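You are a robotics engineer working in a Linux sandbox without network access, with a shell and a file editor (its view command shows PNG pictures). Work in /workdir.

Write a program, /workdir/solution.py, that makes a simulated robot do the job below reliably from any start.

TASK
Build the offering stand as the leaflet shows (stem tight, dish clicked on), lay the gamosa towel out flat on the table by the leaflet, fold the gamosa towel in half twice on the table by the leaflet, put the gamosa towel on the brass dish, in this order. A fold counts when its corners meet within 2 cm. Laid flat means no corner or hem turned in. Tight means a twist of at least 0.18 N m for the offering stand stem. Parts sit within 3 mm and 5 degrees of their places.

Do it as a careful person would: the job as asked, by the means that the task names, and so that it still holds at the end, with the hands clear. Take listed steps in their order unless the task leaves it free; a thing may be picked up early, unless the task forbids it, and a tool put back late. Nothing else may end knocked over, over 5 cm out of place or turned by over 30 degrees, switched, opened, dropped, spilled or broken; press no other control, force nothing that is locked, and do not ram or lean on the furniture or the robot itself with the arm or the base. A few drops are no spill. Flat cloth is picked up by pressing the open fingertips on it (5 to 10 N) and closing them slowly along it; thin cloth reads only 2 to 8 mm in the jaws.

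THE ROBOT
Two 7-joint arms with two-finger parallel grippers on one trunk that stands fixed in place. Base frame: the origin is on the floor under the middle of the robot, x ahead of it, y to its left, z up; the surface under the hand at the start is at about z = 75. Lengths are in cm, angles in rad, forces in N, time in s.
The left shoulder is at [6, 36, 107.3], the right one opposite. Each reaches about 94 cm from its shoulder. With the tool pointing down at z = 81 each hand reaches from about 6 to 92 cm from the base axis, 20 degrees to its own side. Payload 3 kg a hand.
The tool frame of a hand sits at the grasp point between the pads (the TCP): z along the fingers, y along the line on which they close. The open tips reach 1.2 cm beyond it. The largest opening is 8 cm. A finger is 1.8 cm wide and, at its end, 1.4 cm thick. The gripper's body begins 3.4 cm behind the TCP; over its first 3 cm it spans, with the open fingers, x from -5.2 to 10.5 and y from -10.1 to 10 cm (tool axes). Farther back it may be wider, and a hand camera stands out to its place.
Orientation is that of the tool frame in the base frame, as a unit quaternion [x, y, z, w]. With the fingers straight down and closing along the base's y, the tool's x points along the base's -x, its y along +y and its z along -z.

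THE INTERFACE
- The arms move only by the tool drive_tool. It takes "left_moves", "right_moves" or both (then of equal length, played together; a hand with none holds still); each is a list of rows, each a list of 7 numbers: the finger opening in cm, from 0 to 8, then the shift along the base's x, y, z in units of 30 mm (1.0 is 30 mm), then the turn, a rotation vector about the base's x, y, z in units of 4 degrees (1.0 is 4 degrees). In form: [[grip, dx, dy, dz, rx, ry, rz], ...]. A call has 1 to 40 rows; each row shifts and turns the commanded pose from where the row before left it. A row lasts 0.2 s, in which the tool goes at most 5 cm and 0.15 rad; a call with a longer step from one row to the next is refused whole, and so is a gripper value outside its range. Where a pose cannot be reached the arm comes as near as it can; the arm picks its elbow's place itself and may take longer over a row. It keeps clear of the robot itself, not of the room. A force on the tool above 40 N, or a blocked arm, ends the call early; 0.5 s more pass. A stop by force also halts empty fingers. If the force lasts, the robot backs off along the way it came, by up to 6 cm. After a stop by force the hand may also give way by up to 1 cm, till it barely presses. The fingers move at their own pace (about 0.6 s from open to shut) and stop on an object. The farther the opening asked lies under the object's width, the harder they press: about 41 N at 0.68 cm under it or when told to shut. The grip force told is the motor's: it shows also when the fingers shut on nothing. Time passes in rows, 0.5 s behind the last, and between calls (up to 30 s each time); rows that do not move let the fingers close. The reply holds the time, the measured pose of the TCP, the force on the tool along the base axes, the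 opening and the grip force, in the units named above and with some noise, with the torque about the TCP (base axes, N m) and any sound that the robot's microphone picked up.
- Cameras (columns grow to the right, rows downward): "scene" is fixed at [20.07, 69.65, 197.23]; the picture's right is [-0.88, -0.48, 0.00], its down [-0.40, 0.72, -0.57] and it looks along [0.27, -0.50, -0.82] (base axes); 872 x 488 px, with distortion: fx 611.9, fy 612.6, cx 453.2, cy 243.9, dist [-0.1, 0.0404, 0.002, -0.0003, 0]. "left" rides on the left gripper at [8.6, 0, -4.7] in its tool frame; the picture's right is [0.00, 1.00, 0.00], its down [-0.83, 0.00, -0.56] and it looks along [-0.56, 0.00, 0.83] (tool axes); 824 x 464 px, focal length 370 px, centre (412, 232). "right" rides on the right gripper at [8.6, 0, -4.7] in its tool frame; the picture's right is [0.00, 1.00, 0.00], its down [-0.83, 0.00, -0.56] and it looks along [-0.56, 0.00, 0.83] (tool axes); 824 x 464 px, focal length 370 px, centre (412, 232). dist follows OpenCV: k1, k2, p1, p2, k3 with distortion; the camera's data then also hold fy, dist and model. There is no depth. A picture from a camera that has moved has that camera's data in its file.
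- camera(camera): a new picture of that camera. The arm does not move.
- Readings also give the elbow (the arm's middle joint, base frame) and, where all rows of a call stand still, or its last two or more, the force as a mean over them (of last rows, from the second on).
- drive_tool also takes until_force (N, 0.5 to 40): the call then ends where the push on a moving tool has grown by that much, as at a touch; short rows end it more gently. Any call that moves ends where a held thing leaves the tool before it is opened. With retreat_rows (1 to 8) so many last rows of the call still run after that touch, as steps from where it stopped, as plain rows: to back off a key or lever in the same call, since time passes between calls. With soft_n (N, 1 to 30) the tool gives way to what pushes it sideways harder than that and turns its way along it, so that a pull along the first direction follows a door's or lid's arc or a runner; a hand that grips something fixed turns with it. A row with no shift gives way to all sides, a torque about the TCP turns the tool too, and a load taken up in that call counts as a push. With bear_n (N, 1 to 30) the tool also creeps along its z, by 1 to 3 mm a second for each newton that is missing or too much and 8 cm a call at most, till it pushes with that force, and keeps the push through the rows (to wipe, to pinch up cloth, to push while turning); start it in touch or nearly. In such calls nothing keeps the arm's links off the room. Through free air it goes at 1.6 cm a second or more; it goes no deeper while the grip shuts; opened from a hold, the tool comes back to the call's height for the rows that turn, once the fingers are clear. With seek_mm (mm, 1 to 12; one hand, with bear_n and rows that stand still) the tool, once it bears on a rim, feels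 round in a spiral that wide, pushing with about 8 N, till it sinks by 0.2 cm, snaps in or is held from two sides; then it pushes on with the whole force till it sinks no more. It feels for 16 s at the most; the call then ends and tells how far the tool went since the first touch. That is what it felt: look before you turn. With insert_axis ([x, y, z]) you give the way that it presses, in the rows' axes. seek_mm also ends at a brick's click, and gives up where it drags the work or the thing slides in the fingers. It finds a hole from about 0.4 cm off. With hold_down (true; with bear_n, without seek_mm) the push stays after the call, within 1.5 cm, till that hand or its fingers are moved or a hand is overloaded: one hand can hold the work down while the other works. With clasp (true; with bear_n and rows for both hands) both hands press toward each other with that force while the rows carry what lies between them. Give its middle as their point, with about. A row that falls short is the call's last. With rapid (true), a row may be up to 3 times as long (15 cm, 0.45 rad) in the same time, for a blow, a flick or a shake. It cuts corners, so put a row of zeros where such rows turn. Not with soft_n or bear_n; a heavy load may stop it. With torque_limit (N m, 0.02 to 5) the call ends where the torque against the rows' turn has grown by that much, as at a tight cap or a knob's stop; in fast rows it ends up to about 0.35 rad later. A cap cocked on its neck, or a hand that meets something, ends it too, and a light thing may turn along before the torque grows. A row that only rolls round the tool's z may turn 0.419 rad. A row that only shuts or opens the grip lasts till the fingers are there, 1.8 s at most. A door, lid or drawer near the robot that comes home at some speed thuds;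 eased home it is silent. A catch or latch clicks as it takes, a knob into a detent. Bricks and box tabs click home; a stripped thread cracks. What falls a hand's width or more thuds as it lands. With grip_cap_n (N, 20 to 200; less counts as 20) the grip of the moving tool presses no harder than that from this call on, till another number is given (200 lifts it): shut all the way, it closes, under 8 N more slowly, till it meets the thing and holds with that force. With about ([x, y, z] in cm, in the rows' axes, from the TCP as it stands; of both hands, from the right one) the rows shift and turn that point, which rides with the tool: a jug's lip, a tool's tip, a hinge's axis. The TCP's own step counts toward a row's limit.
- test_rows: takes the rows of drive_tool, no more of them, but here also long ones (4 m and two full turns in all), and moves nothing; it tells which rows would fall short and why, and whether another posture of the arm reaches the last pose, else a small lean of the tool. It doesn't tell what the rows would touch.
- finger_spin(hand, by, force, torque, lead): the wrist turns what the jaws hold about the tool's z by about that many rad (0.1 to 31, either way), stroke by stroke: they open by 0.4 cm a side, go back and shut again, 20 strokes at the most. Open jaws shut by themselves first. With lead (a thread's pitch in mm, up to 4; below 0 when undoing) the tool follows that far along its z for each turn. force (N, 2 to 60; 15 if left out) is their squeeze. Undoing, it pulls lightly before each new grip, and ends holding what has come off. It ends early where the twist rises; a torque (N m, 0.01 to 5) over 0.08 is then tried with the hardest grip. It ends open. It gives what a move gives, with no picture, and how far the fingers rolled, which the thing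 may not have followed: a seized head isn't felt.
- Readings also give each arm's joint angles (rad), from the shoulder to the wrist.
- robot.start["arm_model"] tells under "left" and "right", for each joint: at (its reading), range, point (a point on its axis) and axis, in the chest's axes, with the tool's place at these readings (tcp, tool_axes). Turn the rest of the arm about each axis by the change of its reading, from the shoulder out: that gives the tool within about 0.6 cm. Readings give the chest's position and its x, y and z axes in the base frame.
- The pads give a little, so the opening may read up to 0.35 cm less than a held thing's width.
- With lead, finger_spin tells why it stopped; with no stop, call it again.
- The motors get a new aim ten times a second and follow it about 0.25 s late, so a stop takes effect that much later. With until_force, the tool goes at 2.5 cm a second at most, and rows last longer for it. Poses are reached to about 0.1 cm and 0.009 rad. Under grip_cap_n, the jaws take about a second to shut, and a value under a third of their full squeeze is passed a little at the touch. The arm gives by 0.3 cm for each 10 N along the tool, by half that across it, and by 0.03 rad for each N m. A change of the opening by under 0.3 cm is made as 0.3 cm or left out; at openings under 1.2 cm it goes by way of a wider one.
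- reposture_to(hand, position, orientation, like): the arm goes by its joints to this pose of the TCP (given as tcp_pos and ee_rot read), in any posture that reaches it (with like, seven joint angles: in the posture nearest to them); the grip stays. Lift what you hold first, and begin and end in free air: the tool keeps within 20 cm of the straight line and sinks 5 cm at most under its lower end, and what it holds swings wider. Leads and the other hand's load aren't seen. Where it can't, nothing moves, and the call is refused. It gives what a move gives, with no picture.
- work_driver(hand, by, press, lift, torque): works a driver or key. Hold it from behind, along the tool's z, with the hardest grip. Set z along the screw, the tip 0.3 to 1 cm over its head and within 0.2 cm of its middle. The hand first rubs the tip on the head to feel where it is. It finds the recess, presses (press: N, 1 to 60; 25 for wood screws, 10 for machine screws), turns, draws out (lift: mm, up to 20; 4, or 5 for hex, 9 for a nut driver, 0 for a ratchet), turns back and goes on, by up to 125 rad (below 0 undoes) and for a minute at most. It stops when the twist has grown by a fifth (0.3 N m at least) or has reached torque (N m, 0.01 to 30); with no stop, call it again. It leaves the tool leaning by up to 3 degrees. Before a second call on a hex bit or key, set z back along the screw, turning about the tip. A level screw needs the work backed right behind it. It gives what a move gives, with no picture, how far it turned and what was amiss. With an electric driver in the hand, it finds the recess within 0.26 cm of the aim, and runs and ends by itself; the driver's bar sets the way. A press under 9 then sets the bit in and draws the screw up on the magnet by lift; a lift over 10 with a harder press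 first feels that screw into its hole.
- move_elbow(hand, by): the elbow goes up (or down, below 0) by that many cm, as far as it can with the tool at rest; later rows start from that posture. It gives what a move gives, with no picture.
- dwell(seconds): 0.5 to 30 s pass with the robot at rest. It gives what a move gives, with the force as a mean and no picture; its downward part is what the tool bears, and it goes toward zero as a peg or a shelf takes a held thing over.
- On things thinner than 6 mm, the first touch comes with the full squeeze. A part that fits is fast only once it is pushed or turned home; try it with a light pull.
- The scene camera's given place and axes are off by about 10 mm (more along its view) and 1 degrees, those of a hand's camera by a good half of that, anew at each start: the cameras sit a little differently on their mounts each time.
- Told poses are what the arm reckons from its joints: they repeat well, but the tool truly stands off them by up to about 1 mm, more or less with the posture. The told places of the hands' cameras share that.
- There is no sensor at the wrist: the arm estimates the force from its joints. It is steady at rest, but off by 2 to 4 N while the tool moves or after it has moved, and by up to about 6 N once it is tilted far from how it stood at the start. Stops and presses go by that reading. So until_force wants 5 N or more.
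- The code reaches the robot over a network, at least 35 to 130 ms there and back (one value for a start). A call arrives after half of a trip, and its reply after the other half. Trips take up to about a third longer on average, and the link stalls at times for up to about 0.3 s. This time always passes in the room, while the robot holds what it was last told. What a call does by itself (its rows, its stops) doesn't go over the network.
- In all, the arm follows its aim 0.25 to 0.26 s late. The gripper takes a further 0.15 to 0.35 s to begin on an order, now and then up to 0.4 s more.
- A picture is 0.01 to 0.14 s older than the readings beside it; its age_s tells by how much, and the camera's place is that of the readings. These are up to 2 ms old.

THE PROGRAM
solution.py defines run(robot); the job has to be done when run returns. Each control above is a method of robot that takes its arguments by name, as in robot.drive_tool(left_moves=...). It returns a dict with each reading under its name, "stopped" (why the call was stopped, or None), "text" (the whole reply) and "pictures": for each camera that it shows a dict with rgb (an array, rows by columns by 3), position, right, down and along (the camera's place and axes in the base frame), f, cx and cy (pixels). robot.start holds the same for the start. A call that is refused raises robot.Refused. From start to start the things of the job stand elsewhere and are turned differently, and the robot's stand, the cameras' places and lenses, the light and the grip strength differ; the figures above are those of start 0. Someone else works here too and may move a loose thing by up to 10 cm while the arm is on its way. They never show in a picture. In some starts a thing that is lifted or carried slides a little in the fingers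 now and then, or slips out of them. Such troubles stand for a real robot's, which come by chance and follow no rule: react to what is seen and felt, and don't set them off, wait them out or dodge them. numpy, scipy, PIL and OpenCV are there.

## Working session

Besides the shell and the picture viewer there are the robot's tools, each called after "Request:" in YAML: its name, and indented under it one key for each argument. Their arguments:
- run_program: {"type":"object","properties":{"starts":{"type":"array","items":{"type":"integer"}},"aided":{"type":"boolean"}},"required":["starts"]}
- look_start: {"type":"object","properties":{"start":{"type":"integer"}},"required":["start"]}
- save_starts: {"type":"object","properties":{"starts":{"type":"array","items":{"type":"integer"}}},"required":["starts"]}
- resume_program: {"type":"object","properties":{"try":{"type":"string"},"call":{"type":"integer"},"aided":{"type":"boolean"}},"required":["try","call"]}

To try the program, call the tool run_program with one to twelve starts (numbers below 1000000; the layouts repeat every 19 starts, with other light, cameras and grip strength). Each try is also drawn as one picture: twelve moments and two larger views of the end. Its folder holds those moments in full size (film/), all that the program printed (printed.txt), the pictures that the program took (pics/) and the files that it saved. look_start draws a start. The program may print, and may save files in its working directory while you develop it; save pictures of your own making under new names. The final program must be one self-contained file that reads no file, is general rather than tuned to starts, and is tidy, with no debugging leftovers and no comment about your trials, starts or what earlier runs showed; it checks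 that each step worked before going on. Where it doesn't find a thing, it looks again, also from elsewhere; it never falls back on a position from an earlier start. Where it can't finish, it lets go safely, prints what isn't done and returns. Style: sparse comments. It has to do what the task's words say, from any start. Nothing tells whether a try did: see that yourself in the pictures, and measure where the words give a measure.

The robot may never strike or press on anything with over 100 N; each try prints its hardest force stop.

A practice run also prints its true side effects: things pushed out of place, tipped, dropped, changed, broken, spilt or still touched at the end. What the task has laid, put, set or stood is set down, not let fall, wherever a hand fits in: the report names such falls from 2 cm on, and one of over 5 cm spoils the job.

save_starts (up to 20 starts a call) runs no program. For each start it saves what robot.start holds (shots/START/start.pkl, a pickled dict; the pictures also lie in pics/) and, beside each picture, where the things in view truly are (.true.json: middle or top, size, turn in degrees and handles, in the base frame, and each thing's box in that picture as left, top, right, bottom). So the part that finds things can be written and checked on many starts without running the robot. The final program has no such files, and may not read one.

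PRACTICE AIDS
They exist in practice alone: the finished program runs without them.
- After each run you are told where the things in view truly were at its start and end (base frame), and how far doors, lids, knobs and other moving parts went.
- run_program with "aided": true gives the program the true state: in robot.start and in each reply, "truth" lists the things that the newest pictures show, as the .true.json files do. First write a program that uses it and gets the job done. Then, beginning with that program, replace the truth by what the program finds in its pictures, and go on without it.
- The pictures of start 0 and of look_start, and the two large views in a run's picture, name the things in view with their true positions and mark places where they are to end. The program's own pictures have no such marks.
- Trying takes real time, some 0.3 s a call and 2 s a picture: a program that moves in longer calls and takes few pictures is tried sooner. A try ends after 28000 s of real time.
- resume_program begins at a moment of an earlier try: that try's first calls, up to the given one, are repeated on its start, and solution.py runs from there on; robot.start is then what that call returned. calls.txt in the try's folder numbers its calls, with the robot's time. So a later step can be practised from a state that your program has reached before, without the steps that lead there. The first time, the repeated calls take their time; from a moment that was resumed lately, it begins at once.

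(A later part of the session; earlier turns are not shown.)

```bash
cd /workdir; python3 -c "
import json,pickle,numpy as np
for i in range(19):
    t=json.load(open(f'shots/{i}/pics/000_scene.true.json'))['things']
    s=pickle.load(open(f'shots/{i}/start.pkl','rb'))
    T=[x for x in t if x['name'].startswith('table')][0]
    a=np.radians(T['yaw']+90); R=np.array([[np.cos(a),np.sin(a)],[-np.sin(a),np.cos(a)]])
    o=np.array(T['top'][:2])
    out=f'{i:2d} T{T[\"top\"]} yaw {T[\"yaw\"]} '
    for x in t:
        if 'centre' in x:
            p=R@(np.array(x['centre'][:2])-o)
            out+=' %s(%.1f,%.1f'%(x['name'].split()[-1][:4],*p)+(',%d,%d'%(x['yaw'],x['tilt']) if 'stem' in x['name'] else '')+')'
    print(out)
for i in (0,5,11,14):
    t=json.load(open(f'shots/{i}/pics/000_scene.true.json'))['things']
    print([x for x in t if 'towel' in x['name']])
"
python3 -c "
import cv2
a=cv2.imread('/workdir/shots/14/pics/000_scene.png')[0:260,120:440]
b=cv2.imread('/workdir/shots/11/pics/000_scene.png')[50:270,170:420]
c=cv2.imread('/workdir/shots/4/pics/000_scene.png')[40:460,340:700]
import numpy as np
cv2.imwrite('/workdir/tmp/a.png',np.hstack([cv2.resize(a,(960,780),interpolation=cv2.INTER_CUBIC),cv2.resize(c,(668,780),interpolation=cv2.INTER_CUBIC)]))"

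```

```text
 0 T[74.5, 0.0, 75.0] yaw -90.0  foot(2.6,-29.2) ring(-14.6,-17.0) coll(-13.1,-27.8) stem(-14.3,-37.5,-160,82) dish(-0.5,-4.0) towe(-7.0,26.8)
 1 T[69.5, -5.0, 75.0] yaw -90.0  foot(0.7,-29.2) ring(-14.3,-19.2) coll(-14.9,-27.8) stem(-14.9,-37.1,-167,82) dish(-0.5,-4.0) towe(-7.0,26.8)
 2 T[64.5, 0.0, 75.0] yaw -90.0  foot(0.5,-30.5) ring(-16.1,-17.5) coll(-14.5,-28.1) stem(-15.5,-37.4,-170,84) dish(-0.5,-4.0) towe(-7.0,26.8) leaf(25.5,0.0)
 3 T[74.5, 0.0, 75.0] yaw -90.0  foot(-1.3,-29.8) ring(-17.1,-17.4) coll(-15.0,-28.3) stem(-17.6,-36.8,-170,84) dish(-0.5,-4.0) towe(-7.0,26.8)
 4 T[59.5, -5.0, 75.0] yaw -90.0  foot(0.5,-30.5) ring(-13.5,-19.7) coll(-15.2,-28.3) stem(-17.5,-37.9,-153,82) dish(-0.5,-4.0) towe(-7.0,26.8) leaf(25.5,0.0)
 5 T[59.5, -10.0, 75.0] yaw -90.0  foot(1.5,-30.0) ring(-16.1,-17.0) coll(-16.3,-27.3) stem(-13.9,-37.0,-105,84) dish(-0.5,-4.0) towe(-7.0,26.8) leaf(25.5,0.0)
 6 T[69.5, -5.0, 75.0] yaw -90.0  foot(3.4,-29.6) ring(-12.2,-19.8) coll(-16.1,-27.9) stem(-13.6,-37.3,-160,82) dish(-0.5,-4.0) towe(-7.0,26.8)
 7 T[54.5, -5.0, 75.0] yaw -90.0  foot(-0.4,-30.2) ring(-12.1,-18.0) coll(-14.2,-28.6) stem(-18.0,-37.3,-161,84) dish(-0.5,-4.0) towe(-7.0,26.8) leaf(25.5,0.0)
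 8 T[54.5, 0.0, 75.0] yaw -90.0  foot(-0.6,-29.9) ring(-15.0,-19.8) coll(-14.2,-27.2) stem(-15.5,-37.1,-150,84) dish(-0.5,-4.0) towe(-7.0,26.8) leaf(25.5,0.0)
 9 T[49.5, -5.0, 75.0] yaw -90.0  foot(0.5,-30.5) ring(-14.5,-17.3) coll(-13.9,-26.8) stem(-18.2,-38.0,-171,84) dish(-0.5,-4.0) towe(-7.0,26.8) leaf(25.5,0.0)
10 T[54.5, 0.0, 75.0] yaw -90.0  foot(0.5,-30.5) ring(-16.3,-19.7) coll(-12.9,-27.2) stem(-18.0,-37.0,-166,84) dish(-0.5,-4.0) towe(-7.0,26.8) leaf(25.5,0.0)
11 T[66.8, -10.3, 75.0] yaw -135.0  foot(3.5,-30.0) ring(-13.6,-17.4) coll(-16.0,-28.3) stem(-16.0,-37.5,154,84) dish(-0.6,-4.0) towe(-7.0,26.8) leaf(25.5,-0.0)
12 T[74.5, 0.0, 75.0] yaw -90.0  foot(3.4,-30.0) ring(-13.5,-18.8) coll(-13.4,-27.1) stem(-15.4,-37.1,-169,84) dish(-0.5,-4.0) towe(-7.0,26.8)
13 T[59.5, 10.0, 75.0] yaw -90.0  foot(1.8,-29.3) ring(-17.2,-17.1) coll(-16.8,-28.5) stem(-15.5,-37.7,-175,84) dish(-0.5,-4.0) towe(-7.0,26.8)
14 T[74.5, 0.0, 75.0] yaw -90.0  foot(2.6,-30.1) ring(-13.2,-16.8) coll(-16.9,-28.3) stem(-15.2,-37.8,-161,84) dish(-0.5,-4.0) towe(-7.0,26.8)
15 T[49.5, -5.0, 75.0] yaw -90.0  foot(0.5,-30.5) ring(-14.2,-18.1) coll(-15.6,-27.6) stem(-14.7,-36.8,-164,83) dish(-0.5,-4.0) towe(-7.0,26.8) leaf(25.5,0.0)
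16 T[59.5, 0.0, 75.0] yaw -90.0  foot(0.8,-29.3) ring(-15.1,-16.3) coll(-13.3,-27.7) stem(-14.2,-37.3,-168,84) dish(-0.5,-4.0) towe(-7.0,26.8) leaf(25.5,0.0)
17 T[49.5, -5.0, 75.0] yaw -90.0  foot(-0.4,-29.8) ring(-15.5,-18.8) coll(-17.3,-26.8) stem(-16.4,-37.2,-157,82) dish(-0.5,-4.0) towe(-7.0,26.8) leaf(25.5,0.0)
18 T[69.5, -5.0, 75.0] yaw -90.0  foot(0.5,-30.5) ring(-14.9,-18.1) coll(-15.2,-27.7) stem(-14.9,-37.2,-148,82) dish(-0.5,-4.0) towe(-7.0,26.8)
[{'name': 'gamosa towel', 'centre': [67.5, 26.8, 76.9], 'corners': [[59.3, 21.9, 75.5], [70.0, 12.1, 76.1], [77.6, 24.8, 76.0], [66.1, 37.3, 76.1]], 'top_z': 81.8, 'own_corners': [[61.2, 30.7, 76.1], [61.1, 17.8, 78.3], [70.0, 12.1, 76.1], [73.4, 31.9, 75.1]], 'lies_open': 0.28, 'box': [303, 271, 392, 369]}]
[{'name': 'gamosa towel', 'centre': [52.5, 16.8, 76.9], 'corners': [[44.3, 11.9, 75.5], [55.0, 2.0, 76.1], [62.6, 14.8, 76.0], [51.1, 27.3, 76.1]], 'top_z': 81.8, 'own_corners': [[46.3, 20.7, 76.1], [46.1, 7.8, 78.3], [55.0, 2.0, 76.1], [58.4, 21.8, 75.1]], 'lies_open': 0.28, 'box': [340, 296, 474, 381]}]
[{'name': 'gamosa towel', 'centre': [80.8, 13.6, 76.9], 'corners': [[71.6, 16.0, 75.5], [72.1, 1.5, 76.1], [86.6, 5.0, 76.0], [87.3, 22.0, 76.1]], 'top_z': 81.8, 'own_corners': [[79.2, 20.8, 76.1], [70.0, 11.8, 78.3], [72.1, 1.5, 76.1], [88.5, 13.0, 75.1]], 'lies_open': 0.28, 'box': [290, 265, 400, 358]}]
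[{'name': 'gamosa towel', 'centre': [67.5, 26.8, 76.9], 'corners': [[59.3, 21.9, 75.5], [70.0, 12.0, 76.1], [77.6, 24.8, 76.0], [66.1, 37.3, 76.1]], 'top_z': 81.8, 'own_corners': [[61.3, 30.7, 76.1], [61.1, 17.8, 78.3], [70.0, 12.0, 76.1], [73.4, 31.8, 75.1]], 'lies_open': 0.28, 'box': [216, 297, 324, 398]}]
```

View /workdir/tmp/a.png

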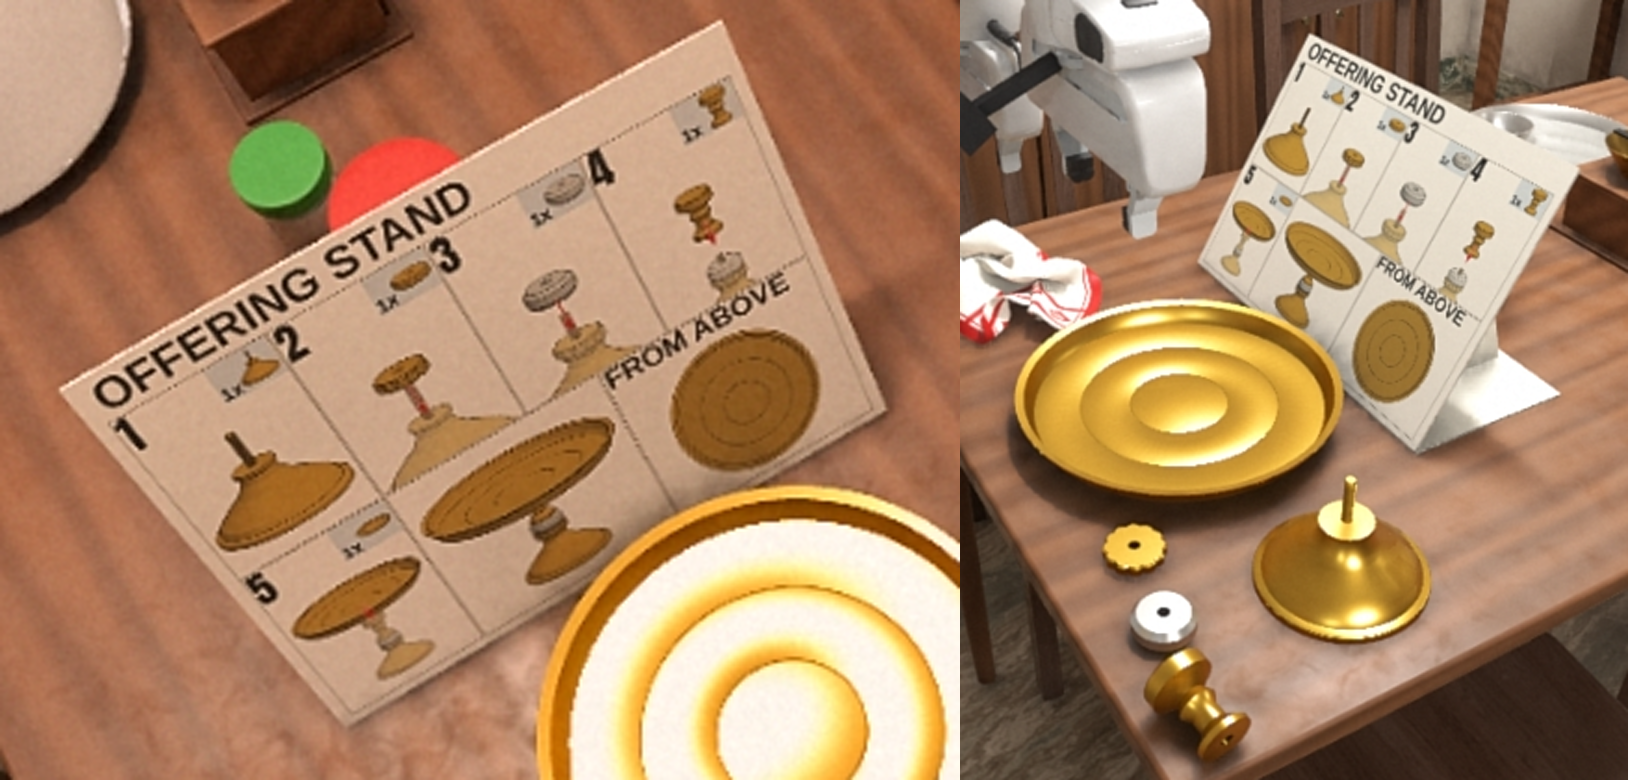

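```bash
mkdir -p /workdir/dev; cd /workdir/dev; cat > base0.py <<'EOF'
import math, time, pickle
import numpy as np, cv2
from scipy.spatial.transform import Rotation as Rot

DOWN = np.array([[-1.,0,0],[0,1,0],[0,0,-1]])
def rz(a): return Rot.from_rotvec([0,0,a]).as_matrix()
def rv(v): return Rot.from_rotvec(v).as_matrix()
def down(yaw=0., pitch=0.):
    return rz(yaw) @ rv([0,pitch,0]) @ DOWN
class Rig:
    def __init__(s, robot):
        s.r = robot; s.last = robot.start
        s.grip = {h: min(8., robot.start[h+'_finger_gap']) for h in ('left','right')}
        s.n = 0
    def pos(s,h): return np.array(s.last[h+'_tcp_pos'],float)
    def rot(s,h): return Rot.from_quat(s.last[h+'_ee_rot']).as_matrix()
    def call(s,name,**kw):
        t=time.time()
        r = getattr(s.r,name)(**kw)
        if 'left_tcp_pos' in r: s.last = r
        print(name, {k:(v if 'moves' not in k else len(v)) for k,v in kw.items()}, 'stopped', r.get('stopped'), 'pics', list(r.get('pictures',{}) or {}), 'dt %.1f'%(time.time()-t))
        return r
    def rows(s,h,way,step=3.5,turn=0.12,grip=None):
        p,R = s.pos(h), s.rot(h); out=[]
        g = s.grip[h] if grip is None else grip
        for q,Q in way:
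            q = p if q is None else np.array(q,float); Q = R if Q is None else Q
            w = Rot.from_matrix(Q@R.T).as_rotvec()
            n = max(1,math.ceil(np.linalg.norm(q-p)/step),math.ceil(np.linalg.norm(w)/turn))
            out += [[g,*((q-p)/n/3),*(np.degrees(w)/n/4)]]*n
            p,R=q,Q
        return [[float(x) for x in r] for r in out]
    def move(s,h,p=None,R=None,grip=None,step=3.5,turn=0.12,way=None,**kw):
        if grip is not None: s.grip[h]=grip
        rows = s.rows(h,way or [(p,R)],step,turn)
        for i in range(0,len(rows),40):
            r = s.call('drive_tool',**{h+'_moves':rows[i:i+40]},**kw)
            if r['stopped']: break
        print('   ->',h,s.last[h+'_tcp_pos'],'F',s.last[h+'_force'],'gap',s.last[h+'_finger_gap'],'q',s.last[h+'_joint angles'])
        return r
    def shot(s,cam,tag=None):
        r = s.call('camera',camera=cam)
        p = r['pictures'][cam]
        if tag: pickle.dump(dict(p,reply={k:v for k,v in r.items() if k!='pictures'}),open(tag+'.pkl','wb'))
        return p
    def view(s,h,target,dist,yaw,tilt):
        # camera looks at target; tilt = angle of the view from straight down, toward yaw
        R = down(yaw, math.radians(34.2)-tilt)
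        al = R@np.array([-0.562,0,0.827])
        c = np.array(target)-al*dist
        return c-R@np.array([8.6,0,-4.7]), R
def thing(r,name):
    return [t for t in r['truth'] if t['name'].endswith(name)][0]
EOF
cat > e1.py <<'EOF'
def run(robot):
    g = Rig(robot)
    print(robot.start['truth'])
    st = robot.start
    c = lambda n: np.array(thing(st,n)['centre'])
    rad=math.radians
    r=g.move('right',*g.view('right',c('stem'),22,0,0)); print(r['text'], r.keys())
    r=g.call('camera',camera='right'); print(r['text'], r.keys())
    g.move('right',*g.view('right',c('collar')+[0,5,0],22,0,0)); g.shot('right','a1')
    g.move('right',*g.view('right',c('foot'),22,0,0)); g.shot('right','a2')
    g.move('right',*g.view('right',c('foot'),24,0,rad(60))); g.shot('right','a3')
    g.move('right',*g.view('right',c('foot')+[0,0,15],24,0,rad(60)))
    g.move('right',*g.view('right',[87,-8,90],27,0,rad(55))); g.shot('right','a4')
    g.move('right',*g.view('right',c('dish'),36,0,rad(0))); g.shot('right','a5')
    g.move('left',*g.view('left',c('towel'),28,0,rad(0))); g.shot('left','a6')
    g.shot('scene','a7')
EOF
cat base0.py e1.py > ../solution.py
```

```text
(no output)
```

Request:
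run_program:
  starts: [2]
  aided: true

```text
start 2: the program ran to its end; ended at 16 s after 16 calls; force stops 0; side effects: none; picture: runs/002_start2/film.png
truly, at the start (base frame, cm): offering stand foot middle [65.0, -30.5, 80.3], turned -90.0 degrees; petal ring middle [48.4, -17.5, 75.6], turned 8.0 degrees; silver collar middle [50.0, -28.1, 76.0], turned 5.0 degrees; offering stand stem middle [49.0, -37.4, 77.4], turned -170.0 degrees; brass dish middle [64.0, -4.0, 76.7], turned -90.0 degrees; gamosa towel middle [57.5, 26.8, 76.9], its own corners [[51.3, 30.7, 76.1], [51.1, 17.8, 78.3], [60.0, 12.0, 76.1], [63.4, 31.8, 75.1]], 28% lying open; table by the leaflet top [64.5, 0.0, 75.0], turned -90.0 degrees; brass dish top [64.0, -4.0, 76.5], turned -90.0 degrees; offering stand leaflet middle [90.0, 0.0, 88.3], turned -90.0 degrees
truly, at the end (base frame, cm): offering stand foot middle [65.0, -30.5, 80.3], turned -90.0 degrees; petal ring middle [48.4, -17.5, 75.6], turned 8.0 degrees; silver collar middle [50.0, -28.1, 76.0], turned 5.0 degrees; offering stand stem middle [49.0, -37.4, 77.4], turned -170.0 degrees; brass dish middle [64.0, -4.0, 76.7], turned -90.0 degrees; gamosa towel middle [57.5, 26.8, 76.9], its own corners [[51.3, 30.7, 76.1], [51.1, 17.8, 78.3], [60.0, 12.0, 76.1], [63.4, 31.8, 75.1]], 28% lying open; table by the leaflet top [64.5, 0.0, 75.0], turned -90.0 degrees; brass dish top [64.0, -4.0, 76.5], turned -90.0 degrees; offering stand leaflet middle [90.0, 0.0, 88.3], turned -90.0 degrees

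right_grip_force: 0.1
right_joint angles: [-0.009, 0.358, -0.017, 1.995, -0.007, 1.386, -0.024]
right_elbow: [24.8, -36.28, 134.01]
right joints allow a turn about the tool's z of: [2.793, -4.363]
chest position: [-0.04, 0.03, 107.32]
chest axes: [[1.0, 0.0, 0.0003], [0.0, 1.0, -0.0002], [-0.0003, 0.0002, 1.0]] dict_keys(['stopped', 'text', 'clock', 'left_tcp_pos', 'left_ee_rot', 'left_force', 'left_torque', 'left_finger_gap', 'left_grip_force', 'left_joint angles', 'left_elbow', 'right_tcp_pos', 'right_ee_rot', 'right_force', 'right_torque', 'right_finger_gap', 'right_grip_force', 'right_joint angles', 'right_elbow', "right joints allow a turn about the tool's z of", 'chest position', 'chest axes', 'truth', 'pictures'])
camera {'camera': 'right'} stopped None pics ['right'] dt 0.8
taken dict_keys(['stopped', 'text', 'taken', 'truth', 'pictures'])
drive_tool {'right_moves': 5} stopped None pics [] dt 1.4
   -> right [54.39, -23.05, 89.21] F [0.5, 0.5, 1.8] gap 7.99 q [0.134, 0.445, 0.091, 1.908, 0.086, 1.375, 0.187]
camera {'camera': 'right'} stopped None pics ['right'] dt 0.7
drive_tool {'right_moves': 5} stopped None pics [] dt 1.2
   -> right [69.55, -30.51, 93.57] F [0.8, 0.7, 1.2] gap 7.99 q [0.052, 0.857, 0.031, 1.084, 0.023, 1.794, 0.08]
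camera {'camera': 'right'} stopped None pics ['right'] dt 0.7
drive_tool {'right_moves': 9} stopped None pics [] dt 2.1
   -> right [53.94, -30.47, 91.71] F [1.9, 0.5, -0.8] gap 7.99 q [0.113, 0.024, -0.112, 2.676, -0.67, -0.003, 0.672]
camera {'camera': 'right'} stopped None pics ['right'] dt 1.7
drive_tool {'right_moves': 5} stopped None pics [] dt 1.3
   -> right [54.03, -30.59, 106.83] F [0.9, 0.6, -0.8] gap 7.99 q [0.269, -0.365, -0.162, 2.616, -0.236, 0.447, 0.293]
drive_tool {'right_moves': 9} stopped None pics [] dt 1.9
   -> right [74.5, -7.95, 104.17] F [1.3, 0.7, 0.6] gap 7.99 q [0.405, 0.457, 0.007, 1.616, -0.225, 0.744, 0.548]
camera {'camera': 'right'} stopped None pics ['right'] dt 1.0
drive_tool {'right_moves': 9} stopped None pics [] dt 2.2
   -> right [69.85, -4.99, 104.0] F [1.2, 0.4, 3.0] gap 7.99 q [0.361, 1.018, 0.127, 0.532, 0.054, 1.927, 0.459]
camera {'camera': 'right'} stopped None pics ['right'] dt 1.1
drive_tool {'left_moves': 5} stopped None pics [] dt 1.4
   -> left [61.96, 26.67, 96.29] F [0.0, 0.5, 0.7] gap 7.99 q [0.073, 0.545, 0.079, 1.543, 0.044, 1.642, 0.138]
camera {'camera': 'left'} stopped None pics ['left'] dt 0.7
camera {'camera': 'scene'} stopped None pics ['scene'] dt 1.0
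```

```bash
cd /workdir/runs/002_start2; ls . pics film; head -50 printed.txt | cut -c1-600; cat calls.txt | cut -c1-200; python3 -c "
import cv2,glob,numpy as np
f=sorted(glob.glob('pics/*.png'))
print(f)
"
```

```text
.:
a1.pkl
a2.pkl
a3.pkl
a4.pkl
a5.pkl
a6.pkl
a7.pkl
calls.txt
film
film.png
pics
printed.txt
solution.py

film:
00_0s.png
01_0s.png
02_8s.png
03_8s.png
04_8s.png
05_14s.png
06_14s.png
07_16s.png
08_16s.png
09_16s.png
10_16s.png
11_16s.png

pics:
000_left.json
000_left.png
000_right.json
000_right.png
000_scene.json
000_scene.png
002_right.json
002_right.png
004_right.json
004_right.png
006_right.json
006_right.png
009_right.json
009_right.png
012_right.json
012_right.png
015_right.json
015_right.png
017_left.json
017_left.png
018_scene.json
018_scene.png
[{'name': 'offering stand foot', 'centre': [65.0, -30.5, 80.3], 'size': [15.0, 15.0, 10.7], 'yaw': -90.0, 'tilt': 0, 'foot_top_z': [75.0, 85.7]}, {'name': 'petal ring', 'centre': [48.4, -17.5, 75.6], 'size': [5.5, 5.2, 1.2], 'yaw': 8.0, 'tilt': 0, 'foot_top_z': [75.0, 76.2]}, {'name': 'silver collar', 'centre': [50.0, -28.1, 76.0], 'size': [5.5, 5.2, 2.0], 'yaw': 5.0, 'tilt': 0, 'foot_top_z': [75.0, 77.0]}, {'name': 'offering stand stem', 'centre': [49.0, -37.4, 77.4], 'size': [5.4, 5.4, 6.6], 'yaw': -170.0, 'tilt': 84, 'foot_top_z': [73.4, 81.5]}, {'name': 'brass dish', 'centre': [64.0, -4.0,
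drive_tool {'right_moves': 5} stopped None pics [] dt 1.3
   -> right [53.45, -37.45, 90.79] F [1.4, -0.4, 1.3] gap 7.99 q [-0.009, 0.358, -0.017, 1.995, -0.007, 1.386, -0.024]
clock: 1.6
left_tcp_pos: [65.52, 22.42, 110.92]
left_ee_rot: [0.0, 1.0, 0.0, 0.0]
left_force: [-0.1, 0.2, -0.9]
left_torque: [0.13, 0.04, 0.02]
left_finger_gap: 7.99
left_grip_force: 0.0
left_joint angles: [0.131, 0.168, 0.101, 1.756, -0.019, 1.218, 0.237]
left_elbow: [19.21, 33.4, 137.1]
right_tcp_pos: [53.45, -37.45, 90.79]
right_ee_rot: [0.0, 0.956, 0.002, -0.294]
right_force: [1.4, -0.4, 1.3]
right_torque: [0.11, 0.03, 0.17]
right_finger_gap: 7.99
right_grip_force: 0.1
right_joint angles: [-0.009, 0.358, -0.017, 1.995, -0.007, 1.386, -0.024]
right_elbow: [24.8, -36.28, 134.01]
right joints allow a turn about the tool's z of: [2.793, -4.363]
chest position: [-0.04, 0.03, 107.32]
chest axes: [[1.0, 0.0, 0.0003], [0.0, 1.0, -0.0002], [-0.0003, 0.0002, 1.0]] dict_keys(['stopped', 'text', 'clock', 'left_tcp_pos', 'left_ee_rot', 'left_force', 'left_torque', 'left_finger_gap', 'left_grip_force', 'left_joint angles', 'left_elbow', 'right_tcp_pos', 'right_ee_rot', 'right_force', 'right_torque', 'right_finger_gap', 'right_grip_force', 'right_joint angles', 'right_elbow', "right joints allow a turn about the tool's z of", 'chest position', 'chest axes', 'truth', 'pictures'])
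camera {'camera': 'right'} stopped None pics ['right'] dt 0.8
taken dict_keys(['stopped', 'text', 'taken', 'truth', 'pictures'])
drive_tool {'right_moves': 5} stopped None pics [] dt 1.4
   -> right [54.39, -23.05, 89.21] F [0.5, 0.5, 1.8] gap 7.99 q [0.134, 0.445, 0.091, 1.908, 0.086, 1.375, 0.187]
camera {'camera': 'right'} stopped None pics ['right'] dt 0.7
drive_tool {'right_moves': 5} stopped None pics [] dt 1.2
   -> right [69.55, -30.51, 93.57] F [0.8, 0.7, 1.2] gap 7.99 q [0.052, 0.857, 0.031, 1.084, 0.023, 1.794, 0.08]
camera {'camera': 'right'} stopped None pics ['right'] dt 0.7
drive_tool {'right_moves': 9} stopped None pics [] dt 2.1
   -> right [53.94, -30.47, 91.71] F [1.9, 0.5, -0.8] gap 7.99 q [0.113, 0.024, -0.112, 2.676, -0.67, -0.003, 0.672]
camera {'camera': 'right'} stopped None pics ['right'] dt 1.7
drive_tool {'right_moves': 5} stopped None pics [] dt 1.3
   -> right [54.03, -30.59, 106.83] F [0.9, 0.6, -0.8] gap 7.99 q [0.269, -0.365, -0.162, 2.616, -0.236, 0.447, 0.293]
drive_tool {'right_moves': 9} stopped None pics [] dt 1.9
   -> right [74.5, -7.95, 104.17] F [1.3, 0.7, 0.6] gap 7.99 q [0.405, 0.457, 0.007, 1.616, -0.225, 0.744, 0.548]
camera {'camera': 'right'} stopped None pics ['right'] dt 1.0
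drive_tool {'right_moves': 9} stopped None pics [] dt 2.2
   -> right [69.85, -4.99, 104.0] F [1.2, 0.4, 3.0] gap 7.99 q [0.361, 1.018, 0.127, 0.532, 0.054, 1.927, 0.459]
camera {'camera': 'right'} stopped None pics ['right'] dt 1.1
drive_tool {'left_moves': 5} stopped None pics [] dt 1.4
   -> left [61.96, 26.67, 96.29] F [0.0, 0.5, 0.7] gap 7.99 q [0.073, 0.545, 0.079, 1.543, 0.044, 1.642, 0.138]
camera {'camera': 'left'} stopped None pics ['left'] dt 0.7
camera {'camera': 'scene'} stopped None pics ['scene'] dt 1.0
1 1.6 s drive_tool
2 1.7 s camera
3 3.2 s drive_tool
4 3.3 s camera
5 4.9 s drive_tool
6 5.0 s camera
7 7.7 s drive_tool
8 7.8 s camera
9 9.4 s drive_tool
10 11.8 s drive_tool
11 11.8 s camera
12 14.1 s drive_tool
13 14.2 s camera
14 15.8 s drive_tool
15 15.9 s camera
16 15.9 s camera
['pics/000_left.png', 'pics/000_right.png', 'pics/000_scene.png', 'pics/002_right.png', 'pics/004_right.png', 'pics/006_right.png', 'pics/009_right.png', 'pics/012_right.png', 'pics/015_right.png', 'pics/017_left.png', 'pics/018_scene.png']
```

```bash
cd /workdir; cat > dev/mont.py <<'EOF'
import sys,cv2,numpy as np
out=sys.argv[1]; cols=int(sys.argv[2]); w=int(sys.argv[3]); fs=sys.argv[4:]
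ims=[]
for f in fs:
    a=cv2.imread(f); 
    if not ims: h=int(round(a.shape[0]*w/a.shape[1]))
    s=min(w/a.shape[1],h/a.shape[0])
    a=cv2.resize(a,(int(a.shape[1]*s),int(a.shape[0]*s)),interpolation=cv2.INTER_AREA if s<1 else cv2.INTER_CUBIC)
    b=np.zeros((h,w,3),np.uint8); b[:a.shape[0],:a.shape[1]]=a
    p=f.split('/'); lab=(p[-3][-10:]+' ' if len(p)>2 else '')+p[-1][:-4]
    cv2.putText(b,lab,(4,14),0,.45,(0,0,0),3);cv2.putText(b,lab,(4,14),0,.45,(0,255,255),1); ims.append(b)
while len(ims)%cols: ims.append(ims[0]*0)
cv2.imwrite(out,np.vstack([np.hstack(ims[i:i+cols]) for i in range(0,len(ims),cols)]))
EOF
cd runs/002_start2/pics; python3 /workdir/dev/mont.py /workdir/tmp/a.png 2 824 002_right.png 004_right.png 009_right.png 012_right.png 015_right.png 017_left.png
```

```text
(no output)
```

View /workdir/tmp/a.png

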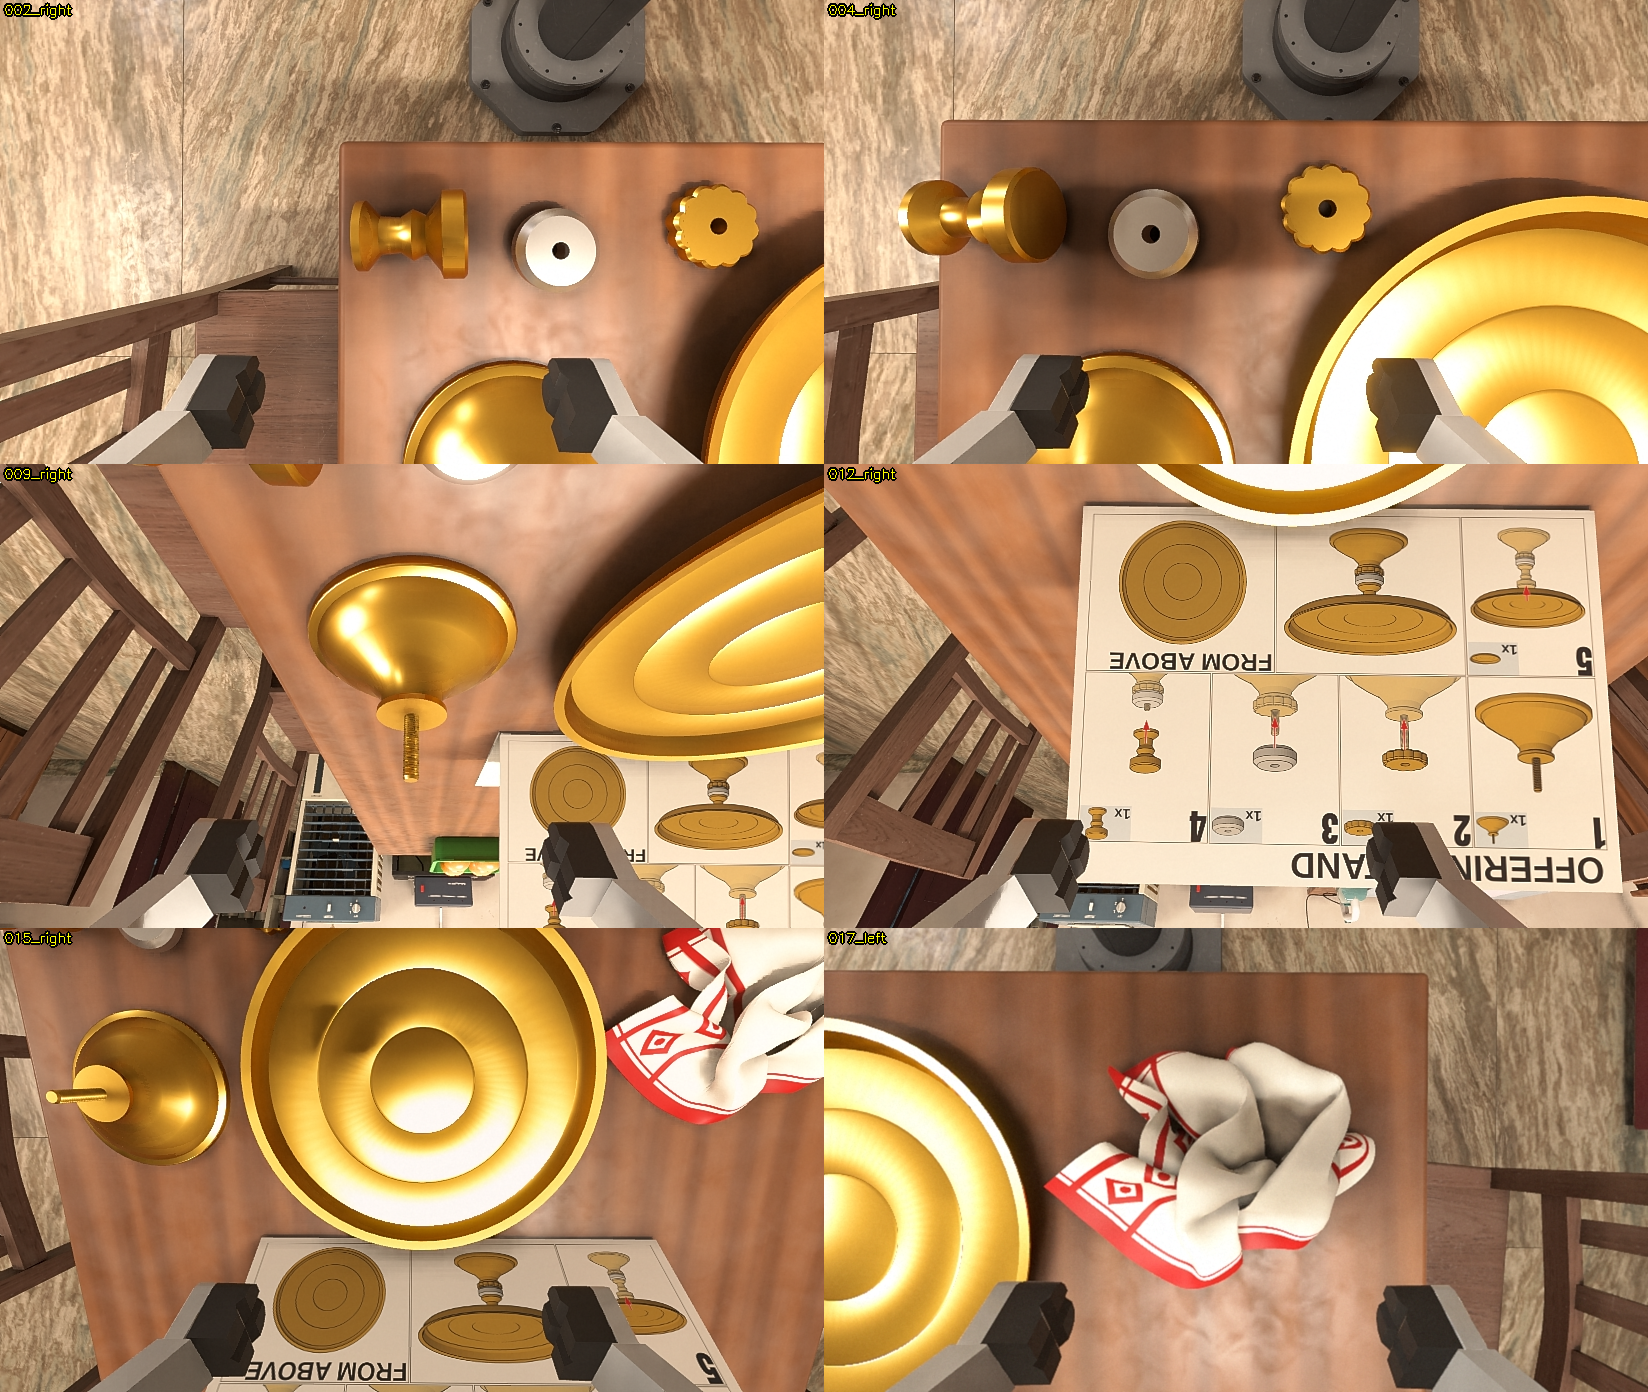

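```bash
cd /workdir/runs/002_start2/pics; python3 -c "
import cv2,numpy as np
a=cv2.imread('012_right.png')[40:390,235:800][::-1,::-1]
a=cv2.resize(a,None,fx=2.8,fy=2.8,interpolation=cv2.INTER_CUBIC)
b=cv2.resize(cv2.imread('002_right.png')[170:300,337:487],None,fx=4,fy=4,interpolation=cv2.INTER_CUBIC)
c=cv2.resize(cv2.imread('009_right.png')[80:340,290:540],None,fx=2,fy=2,interpolation=cv2.INTER_CUBIC)
d=cv2.resize(cv2.imread('004_right.png')[170:300,275:385],None,fx=4,fy=4,interpolation=cv2.INTER_CUBIC)
r=np.hstack([b,c,d]); o=np.zeros((520,a.shape[1],3),np.uint8); o[:,:r.shape[1]]=r
cv2.imwrite('/workdir/tmp/a.png',np.vstack([a,o]))"; cat 002_right.json 009_right.json 004_right.json 015_right.json
```

```text
{"position": [49.05, -37.53, 99.44], "right": [0.0032, 1.0, 0.002], "down": [1.0, -0.0032, 0.0018], "along": [0.0018, 0.002, -1.0], "f": 370.4, "cx": 412.0, "cy": 232.0, "age_s": 0.036}{"position": [44.15, -30.53, 92.33], "right": [0.002, 1.0, -0.0001], "down": [0.5062, -0.0009, 0.8625], "along": [0.8625, -0.0018, -0.5062], "f": 370.4, "cx": 412.0, "cy": 232.0, "age_s": 0.034}{"position": [49.98, -23.08, 97.89], "right": [0.0018, 1.0, -0.0035], "down": [1.0, -0.0018, 0.0017], "along": [0.0017, -0.0035, -1.0], "f": 370.4, "cx": 412.0, "cy": 232.0, "age_s": 0.046}{"position": [63.55, -5.12, 111.47], "right": [0.0028, 1.0, 0.0048], "down": [0.9735, -0.0038, 0.2287], "along": [0.2287, 0.0039, -0.9735], "f": 370.4, "cx": 412.0, "cy": 232.0, "age_s": 0.016}
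```

View /workdir/tmp/a.png

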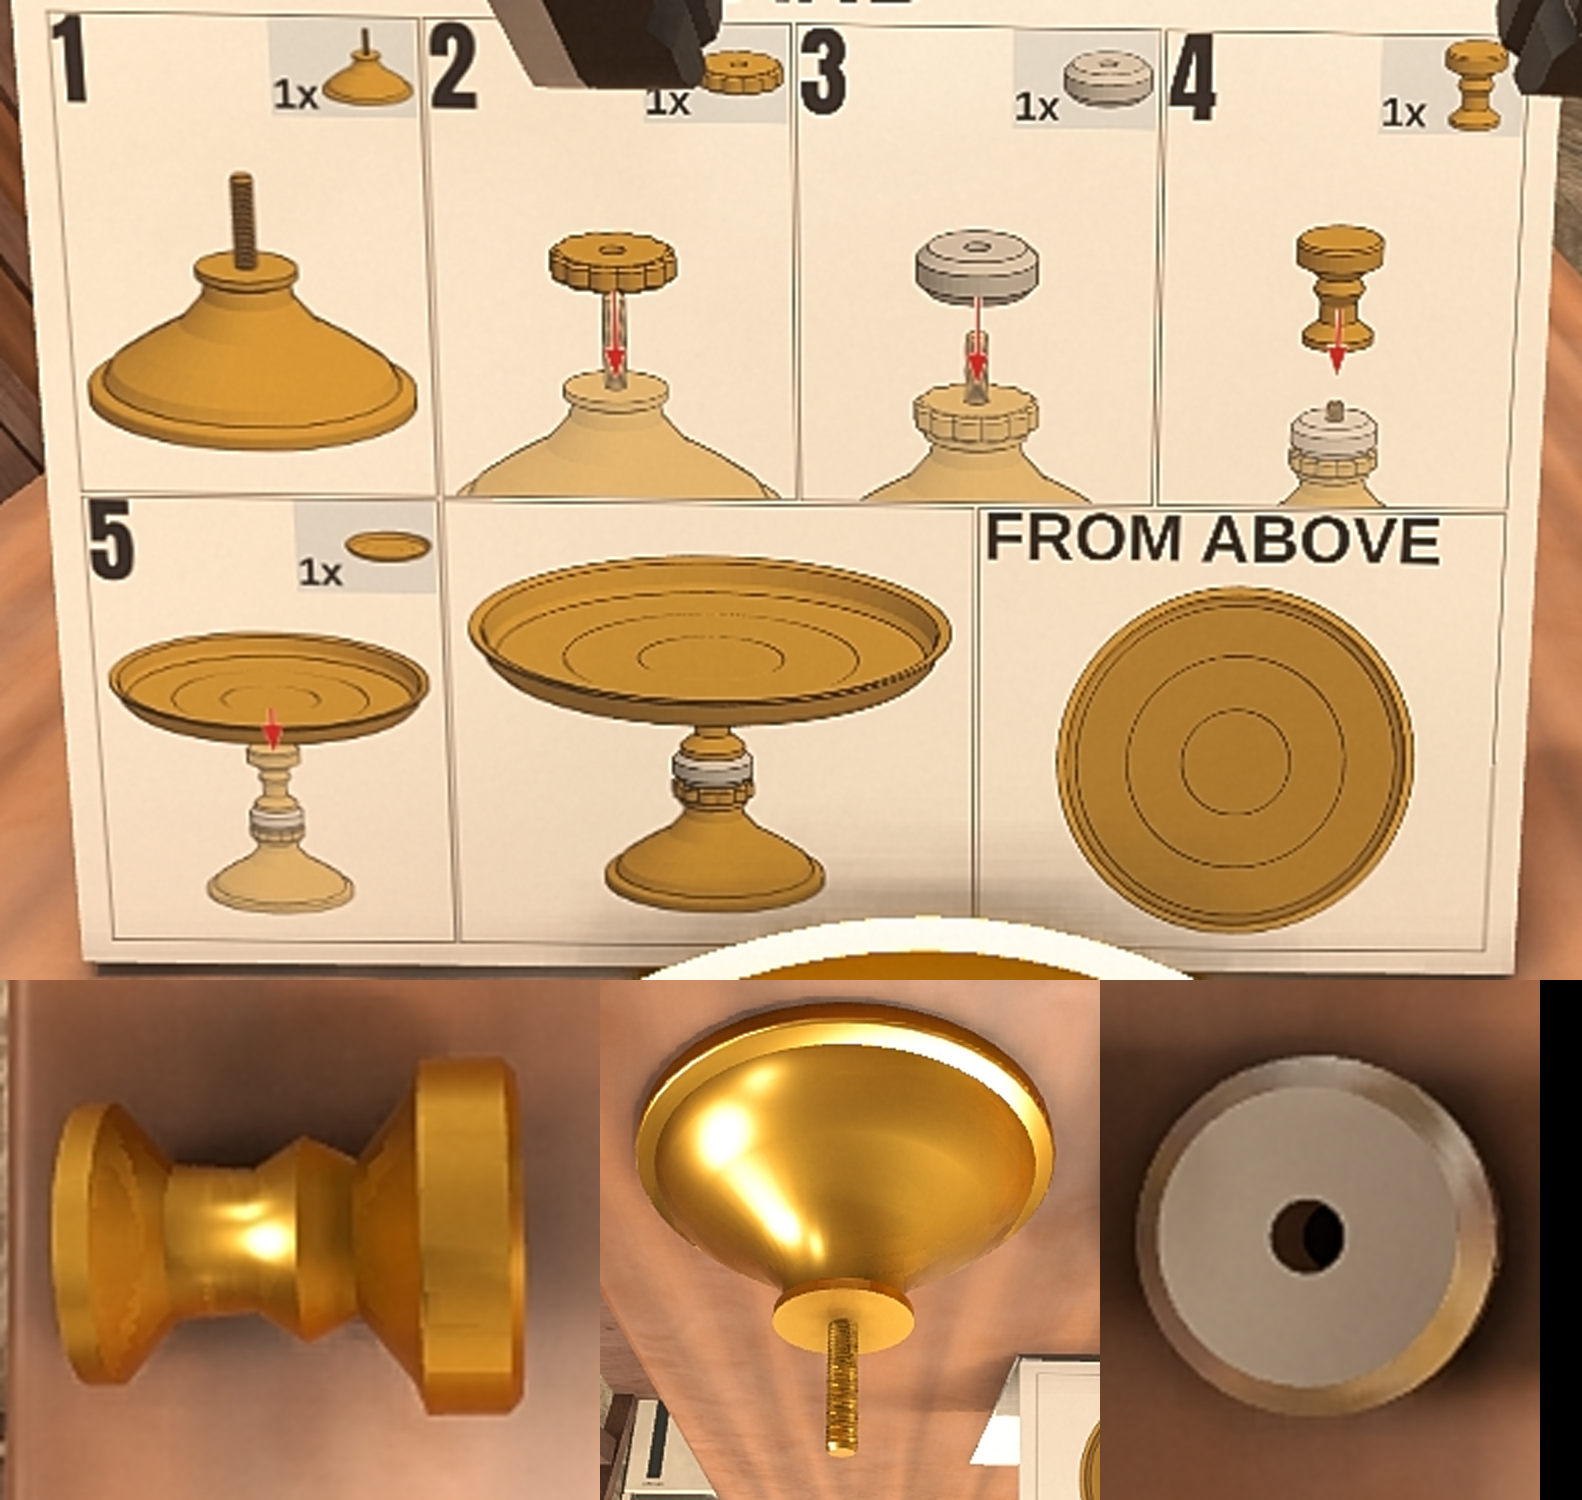

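```bash
cd /workdir/dev; sed -i "s/if 'left_tcp_pos' in r: s.last = r/if 'left_tcp_pos' in r: s.last = r\n        if r.get('truth'): s.truth = r/" base0.py; cat > e2.py <<'EOF'
def run(robot):
    g = Rig(robot)
    st = robot.start
    rad=math.radians
    t=thing(st,'towel'); k=np.array(t['own_corners'][2])
    p=np.array([k[0]+0.3,k[1]+3,0])
    R=down(rad(-90))
    g.move('left',[p[0],p[1],90],R,grip=3); g.shot('left')
    g.move('left',[p[0],p[1],80],R)
    r=g.move('left',[p[0],p[1],75],R,step=0.5,until_force=6); print(r['text'])
    r=g.call('drive_tool',left_moves=[[x,0,0,0,0,0,0] for x in (3,3,2.4,1.8,1.2,.6,0,0,0)],bear_n=7); g.grip['left']=0; print(r['text'])
    g.shot('left')
    r=g.move('left',[p[0],p[1]+5,90],R,step=2); g.shot('left'); g.shot('scene'); print(thing(g.truth,'towel'))
    r=g.move('left',[p[0]-3,p[1]+8,130],R,step=2); g.shot('left'); g.shot('scene'); print(thing(g.truth,'towel')); print(r['text'])
    g.move('right',*g.view('right',[p[0]-3,p[1]+8,105],50,rad(80),rad(70))); g.shot('right')
    g.call('dwell',seconds=2); g.shot('right'); print(thing(g.truth,'towel'))
EOF
cat base0.py e2.py > ../solution.py
```

```text
(no output)
```

Request:
run_program:
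  starts: [2]
  aided: true

```text
start 2: the program ran to its end; ended at 29 s after 16 calls; force stops 0; side effects: xo towel is still touched; picture: runs/003_start2/film.png
truly, at the start (base frame, cm): offering stand foot middle [65.0, -30.5, 80.3], turned -90.0 degrees; petal ring middle [48.4, -17.5, 75.6], turned 8.0 degrees; silver collar middle [50.0, -28.1, 76.0], turned 5.0 degrees; offering stand stem middle [49.0, -37.4, 77.4], turned -170.0 degrees; brass dish middle [64.0, -4.0, 76.7], turned -90.0 degrees; gamosa towel middle [57.5, 26.8, 76.9], its own corners [[51.3, 30.7, 76.1], [51.1, 17.8, 78.3], [60.0, 12.0, 76.1], [63.4, 31.8, 75.1]], 28% lying open; table by the leaflet top [64.5, 0.0, 75.0], turned -90.0 degrees; brass dish top [64.0, -4.0, 76.5], turned -90.0 degrees; offering stand leaflet middle [90.0, 0.0, 88.3], turned -90.0 degrees
truly, at the end (base frame, cm): offering stand foot middle [65.0, -30.5, 80.3], turned -90.0 degrees; petal ring middle [48.4, -17.5, 75.6], turned 8.0 degrees; silver collar middle [50.0, -28.1, 76.0], turned 5.0 degrees; offering stand stem middle [49.0, -37.4, 77.4], turned -170.0 degrees; brass dish middle [64.0, -4.0, 76.7], turned -90.0 degrees; gamosa towel middle [57.5, 25.7, 106.7], its own corners [[57.8, 23.9, 84.1], [52.8, 21.0, 107.0], [57.2, 20.6, 129.9], [60.0, 22.1, 91.7]], 10% lying open; table by the leaflet top [64.5, 0.0, 75.0], turned -90.0 degrees; brass dish top [64.0, -4.0, 76.5], turned -90.0 degrees
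 7.1
   -> left [60.24, 20.04, 89.6] F [-0.4, -0.1, -0.9] gap 0.26 q [0.007, 0.314, 0.281, 2.159, -0.14, 0.688, -1.189]
camera {'camera': 'left'} stopped None pics ['left'] dt 1.0
camera {'camera': 'scene'} stopped None pics ['scene'] dt 1.3
{'name': 'gamosa towel', 'centre': [57.4, 27.2, 78.6], 'corners': [[51.7, 34.1, 78.0], [50.8, 17.3, 75.1], [67.0, 22.5, 82.0], [64.8, 32.2, 75.7]], 'top_z': 89.6, 'own_corners': [[51.2, 30.6, 75.8], [50.5, 18.6, 78.0], [60.2, 17.7, 89.6], [63.4, 31.8, 75.1]], 'lies_open': 0.24}
drive_tool {'left_moves': 21} stopped None pics [] dt 11.8
   -> left [57.31, 23.03, 129.9] F [0.1, -0.6, -0.3] gap 0.26 q [-0.033, -0.052, 0.269, 1.539, 0.016, 1.66, -1.333]
camera {'camera': 'left'} stopped None pics ['left'] dt 1.0
camera {'camera': 'scene'} stopped None pics ['scene'] dt 1.3
{'name': 'gamosa towel', 'centre': [57.2, 25.7, 106.8], 'corners': [[52.6, 20.4, 107.2], [59.6, 20.5, 92.8], [60.1, 32.7, 91.0], [54.5, 31.3, 89.0]], 'top_z': 129.9, 'own_corners': [[58.1, 24.2, 84.1], [52.6, 20.4, 107.2], [57.2, 20.7, 129.9], [60.4, 22.8, 91.6]], 'lies_open': 0.1}
clock: 23.2
left_tcp_pos: [57.31, 23.03, 129.9]
left_ee_rot: [0.707, 0.707, -0.003, -0.002]
left_force: [0.1, -0.6, -0.3]
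left_torque: [0.17, 0.13, -0.08]
left_finger_gap: 0.26
left_grip_force: 9.0
left_joint angles: [-0.033, -0.052, 0.269, 1.539, 0.016, 1.66, -1.333]
left_elbow: [12.39, 34.0, 139.32]
right_tcp_pos: [46.25, -27.54, 100.64]
right_ee_rot: [-0.001, 1.0, -0.001, 0.0]
right_force: [0.7, 1.6, 1.2]
right_torque: [-0.18, 0.03, -0.01]
right_finger_gap: 7.99
right_grip_force: 0.1
right_joint angles: [0.103, -0.328, 0.105, 2.601, 0.042, 0.867, 0.173]
right_elbow: [3.49, -35.4, 139.9]
left joints allow a turn about the tool's z of: [2.269, -3.316]
chest position: [0.01, 0.01, 107.32]
chest axes: [[1.0, 0.0, -0.0001], [0.0, 1.0, 0.0], [0.0001, 0.0, 1.0]]
drive_tool {'right_moves': 13} stopped None pics [] dt 6.5
   -> right [50.77, -13.62, 123.28] F [1.3, 0.0, 1.4] gap 7.99 q [0.59, -0.389, -0.25, 2.19, 0.511, 1.051, -1.246]
camera {'camera': 'right'} stopped None pics ['right'] dt 1.8
dwell {'seconds': 2} stopped None pics [] dt 4.7
camera {'camera': 'right'} stopped None pics ['right'] dt 1.4
{'name': 'gamosa towel', 'centre': [57.5, 25.7, 106.7], 'corners': [[52.9, 21.0, 107.0], [58.5, 20.0, 92.7], [62.0, 31.7, 91.0], [56.2, 31.7, 88.9]], 'top_z': 129.9, 'own_corners': [[57.8, 24.0, 84.1], [52.9, 21.0, 107.0], [57.2, 20.6, 129.9], [60.0, 22.1, 91.7]], 'lies_open': 0.1}
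```

```bash
cd /workdir/runs/003_start2; grep -A8 -E "^drive_tool.*(until|bear)" printed.txt | grep -v joint | cut -c1-200 | head -40; ls pics | grep png | tr '\n' ' '; cd pics; python3 /workdir/dev/mont.py /workdir/tmp/a.png 2 824 $(ls *.png | grep -v ^000 | sed -n '1,4p;6,7p')
```

```text
drive_tool {'left_moves': 10, 'until_force': 6} stopped stopped in row 10 (left hand): the force on the tool changed by as much as was asked; the commanded pose now lies on the row's line, as far alon
   -> left [60.4, 15.01, 76.38] F [-1.2, -1.0, 2.6] gap 2.04 q [0.154, 0.644, 0.197, 2.054, -0.258, 0.466, -1.025]
clock: 7.3
left_tcp_pos: [60.4, 15.01, 76.38]
left_ee_rot: [0.707, 0.708, -0.001, 0.002]
left_force: [-1.2, -1.0, 2.6]
left_torque: [0.22, -0.04, 0.03]
left_finger_gap: 2.04
left_grip_force: 0.1
--
drive_tool {'left_moves': 9, 'bear_n': 7} stopped None pics [] dt 17.2
clock: 15.9
left_tcp_pos: [60.37, 14.97, 76.37]
left_ee_rot: [0.708, 0.707, 0.002, 0.003]
left_force: [-2.4, -2.0, 6.8]
left_mean force: [-2.21, -1.75, 6.83]
left_torque: [0.21, 0.1, -0.06]
left_finger_gap: 0.26
left_grip_force: 9.4
000_left.png 000_right.png 000_scene.png 002_left.png 008_left.png 010_left.png 011_scene.png 013_left.png 014_scene.png 016_right.png 019_right.png 
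```

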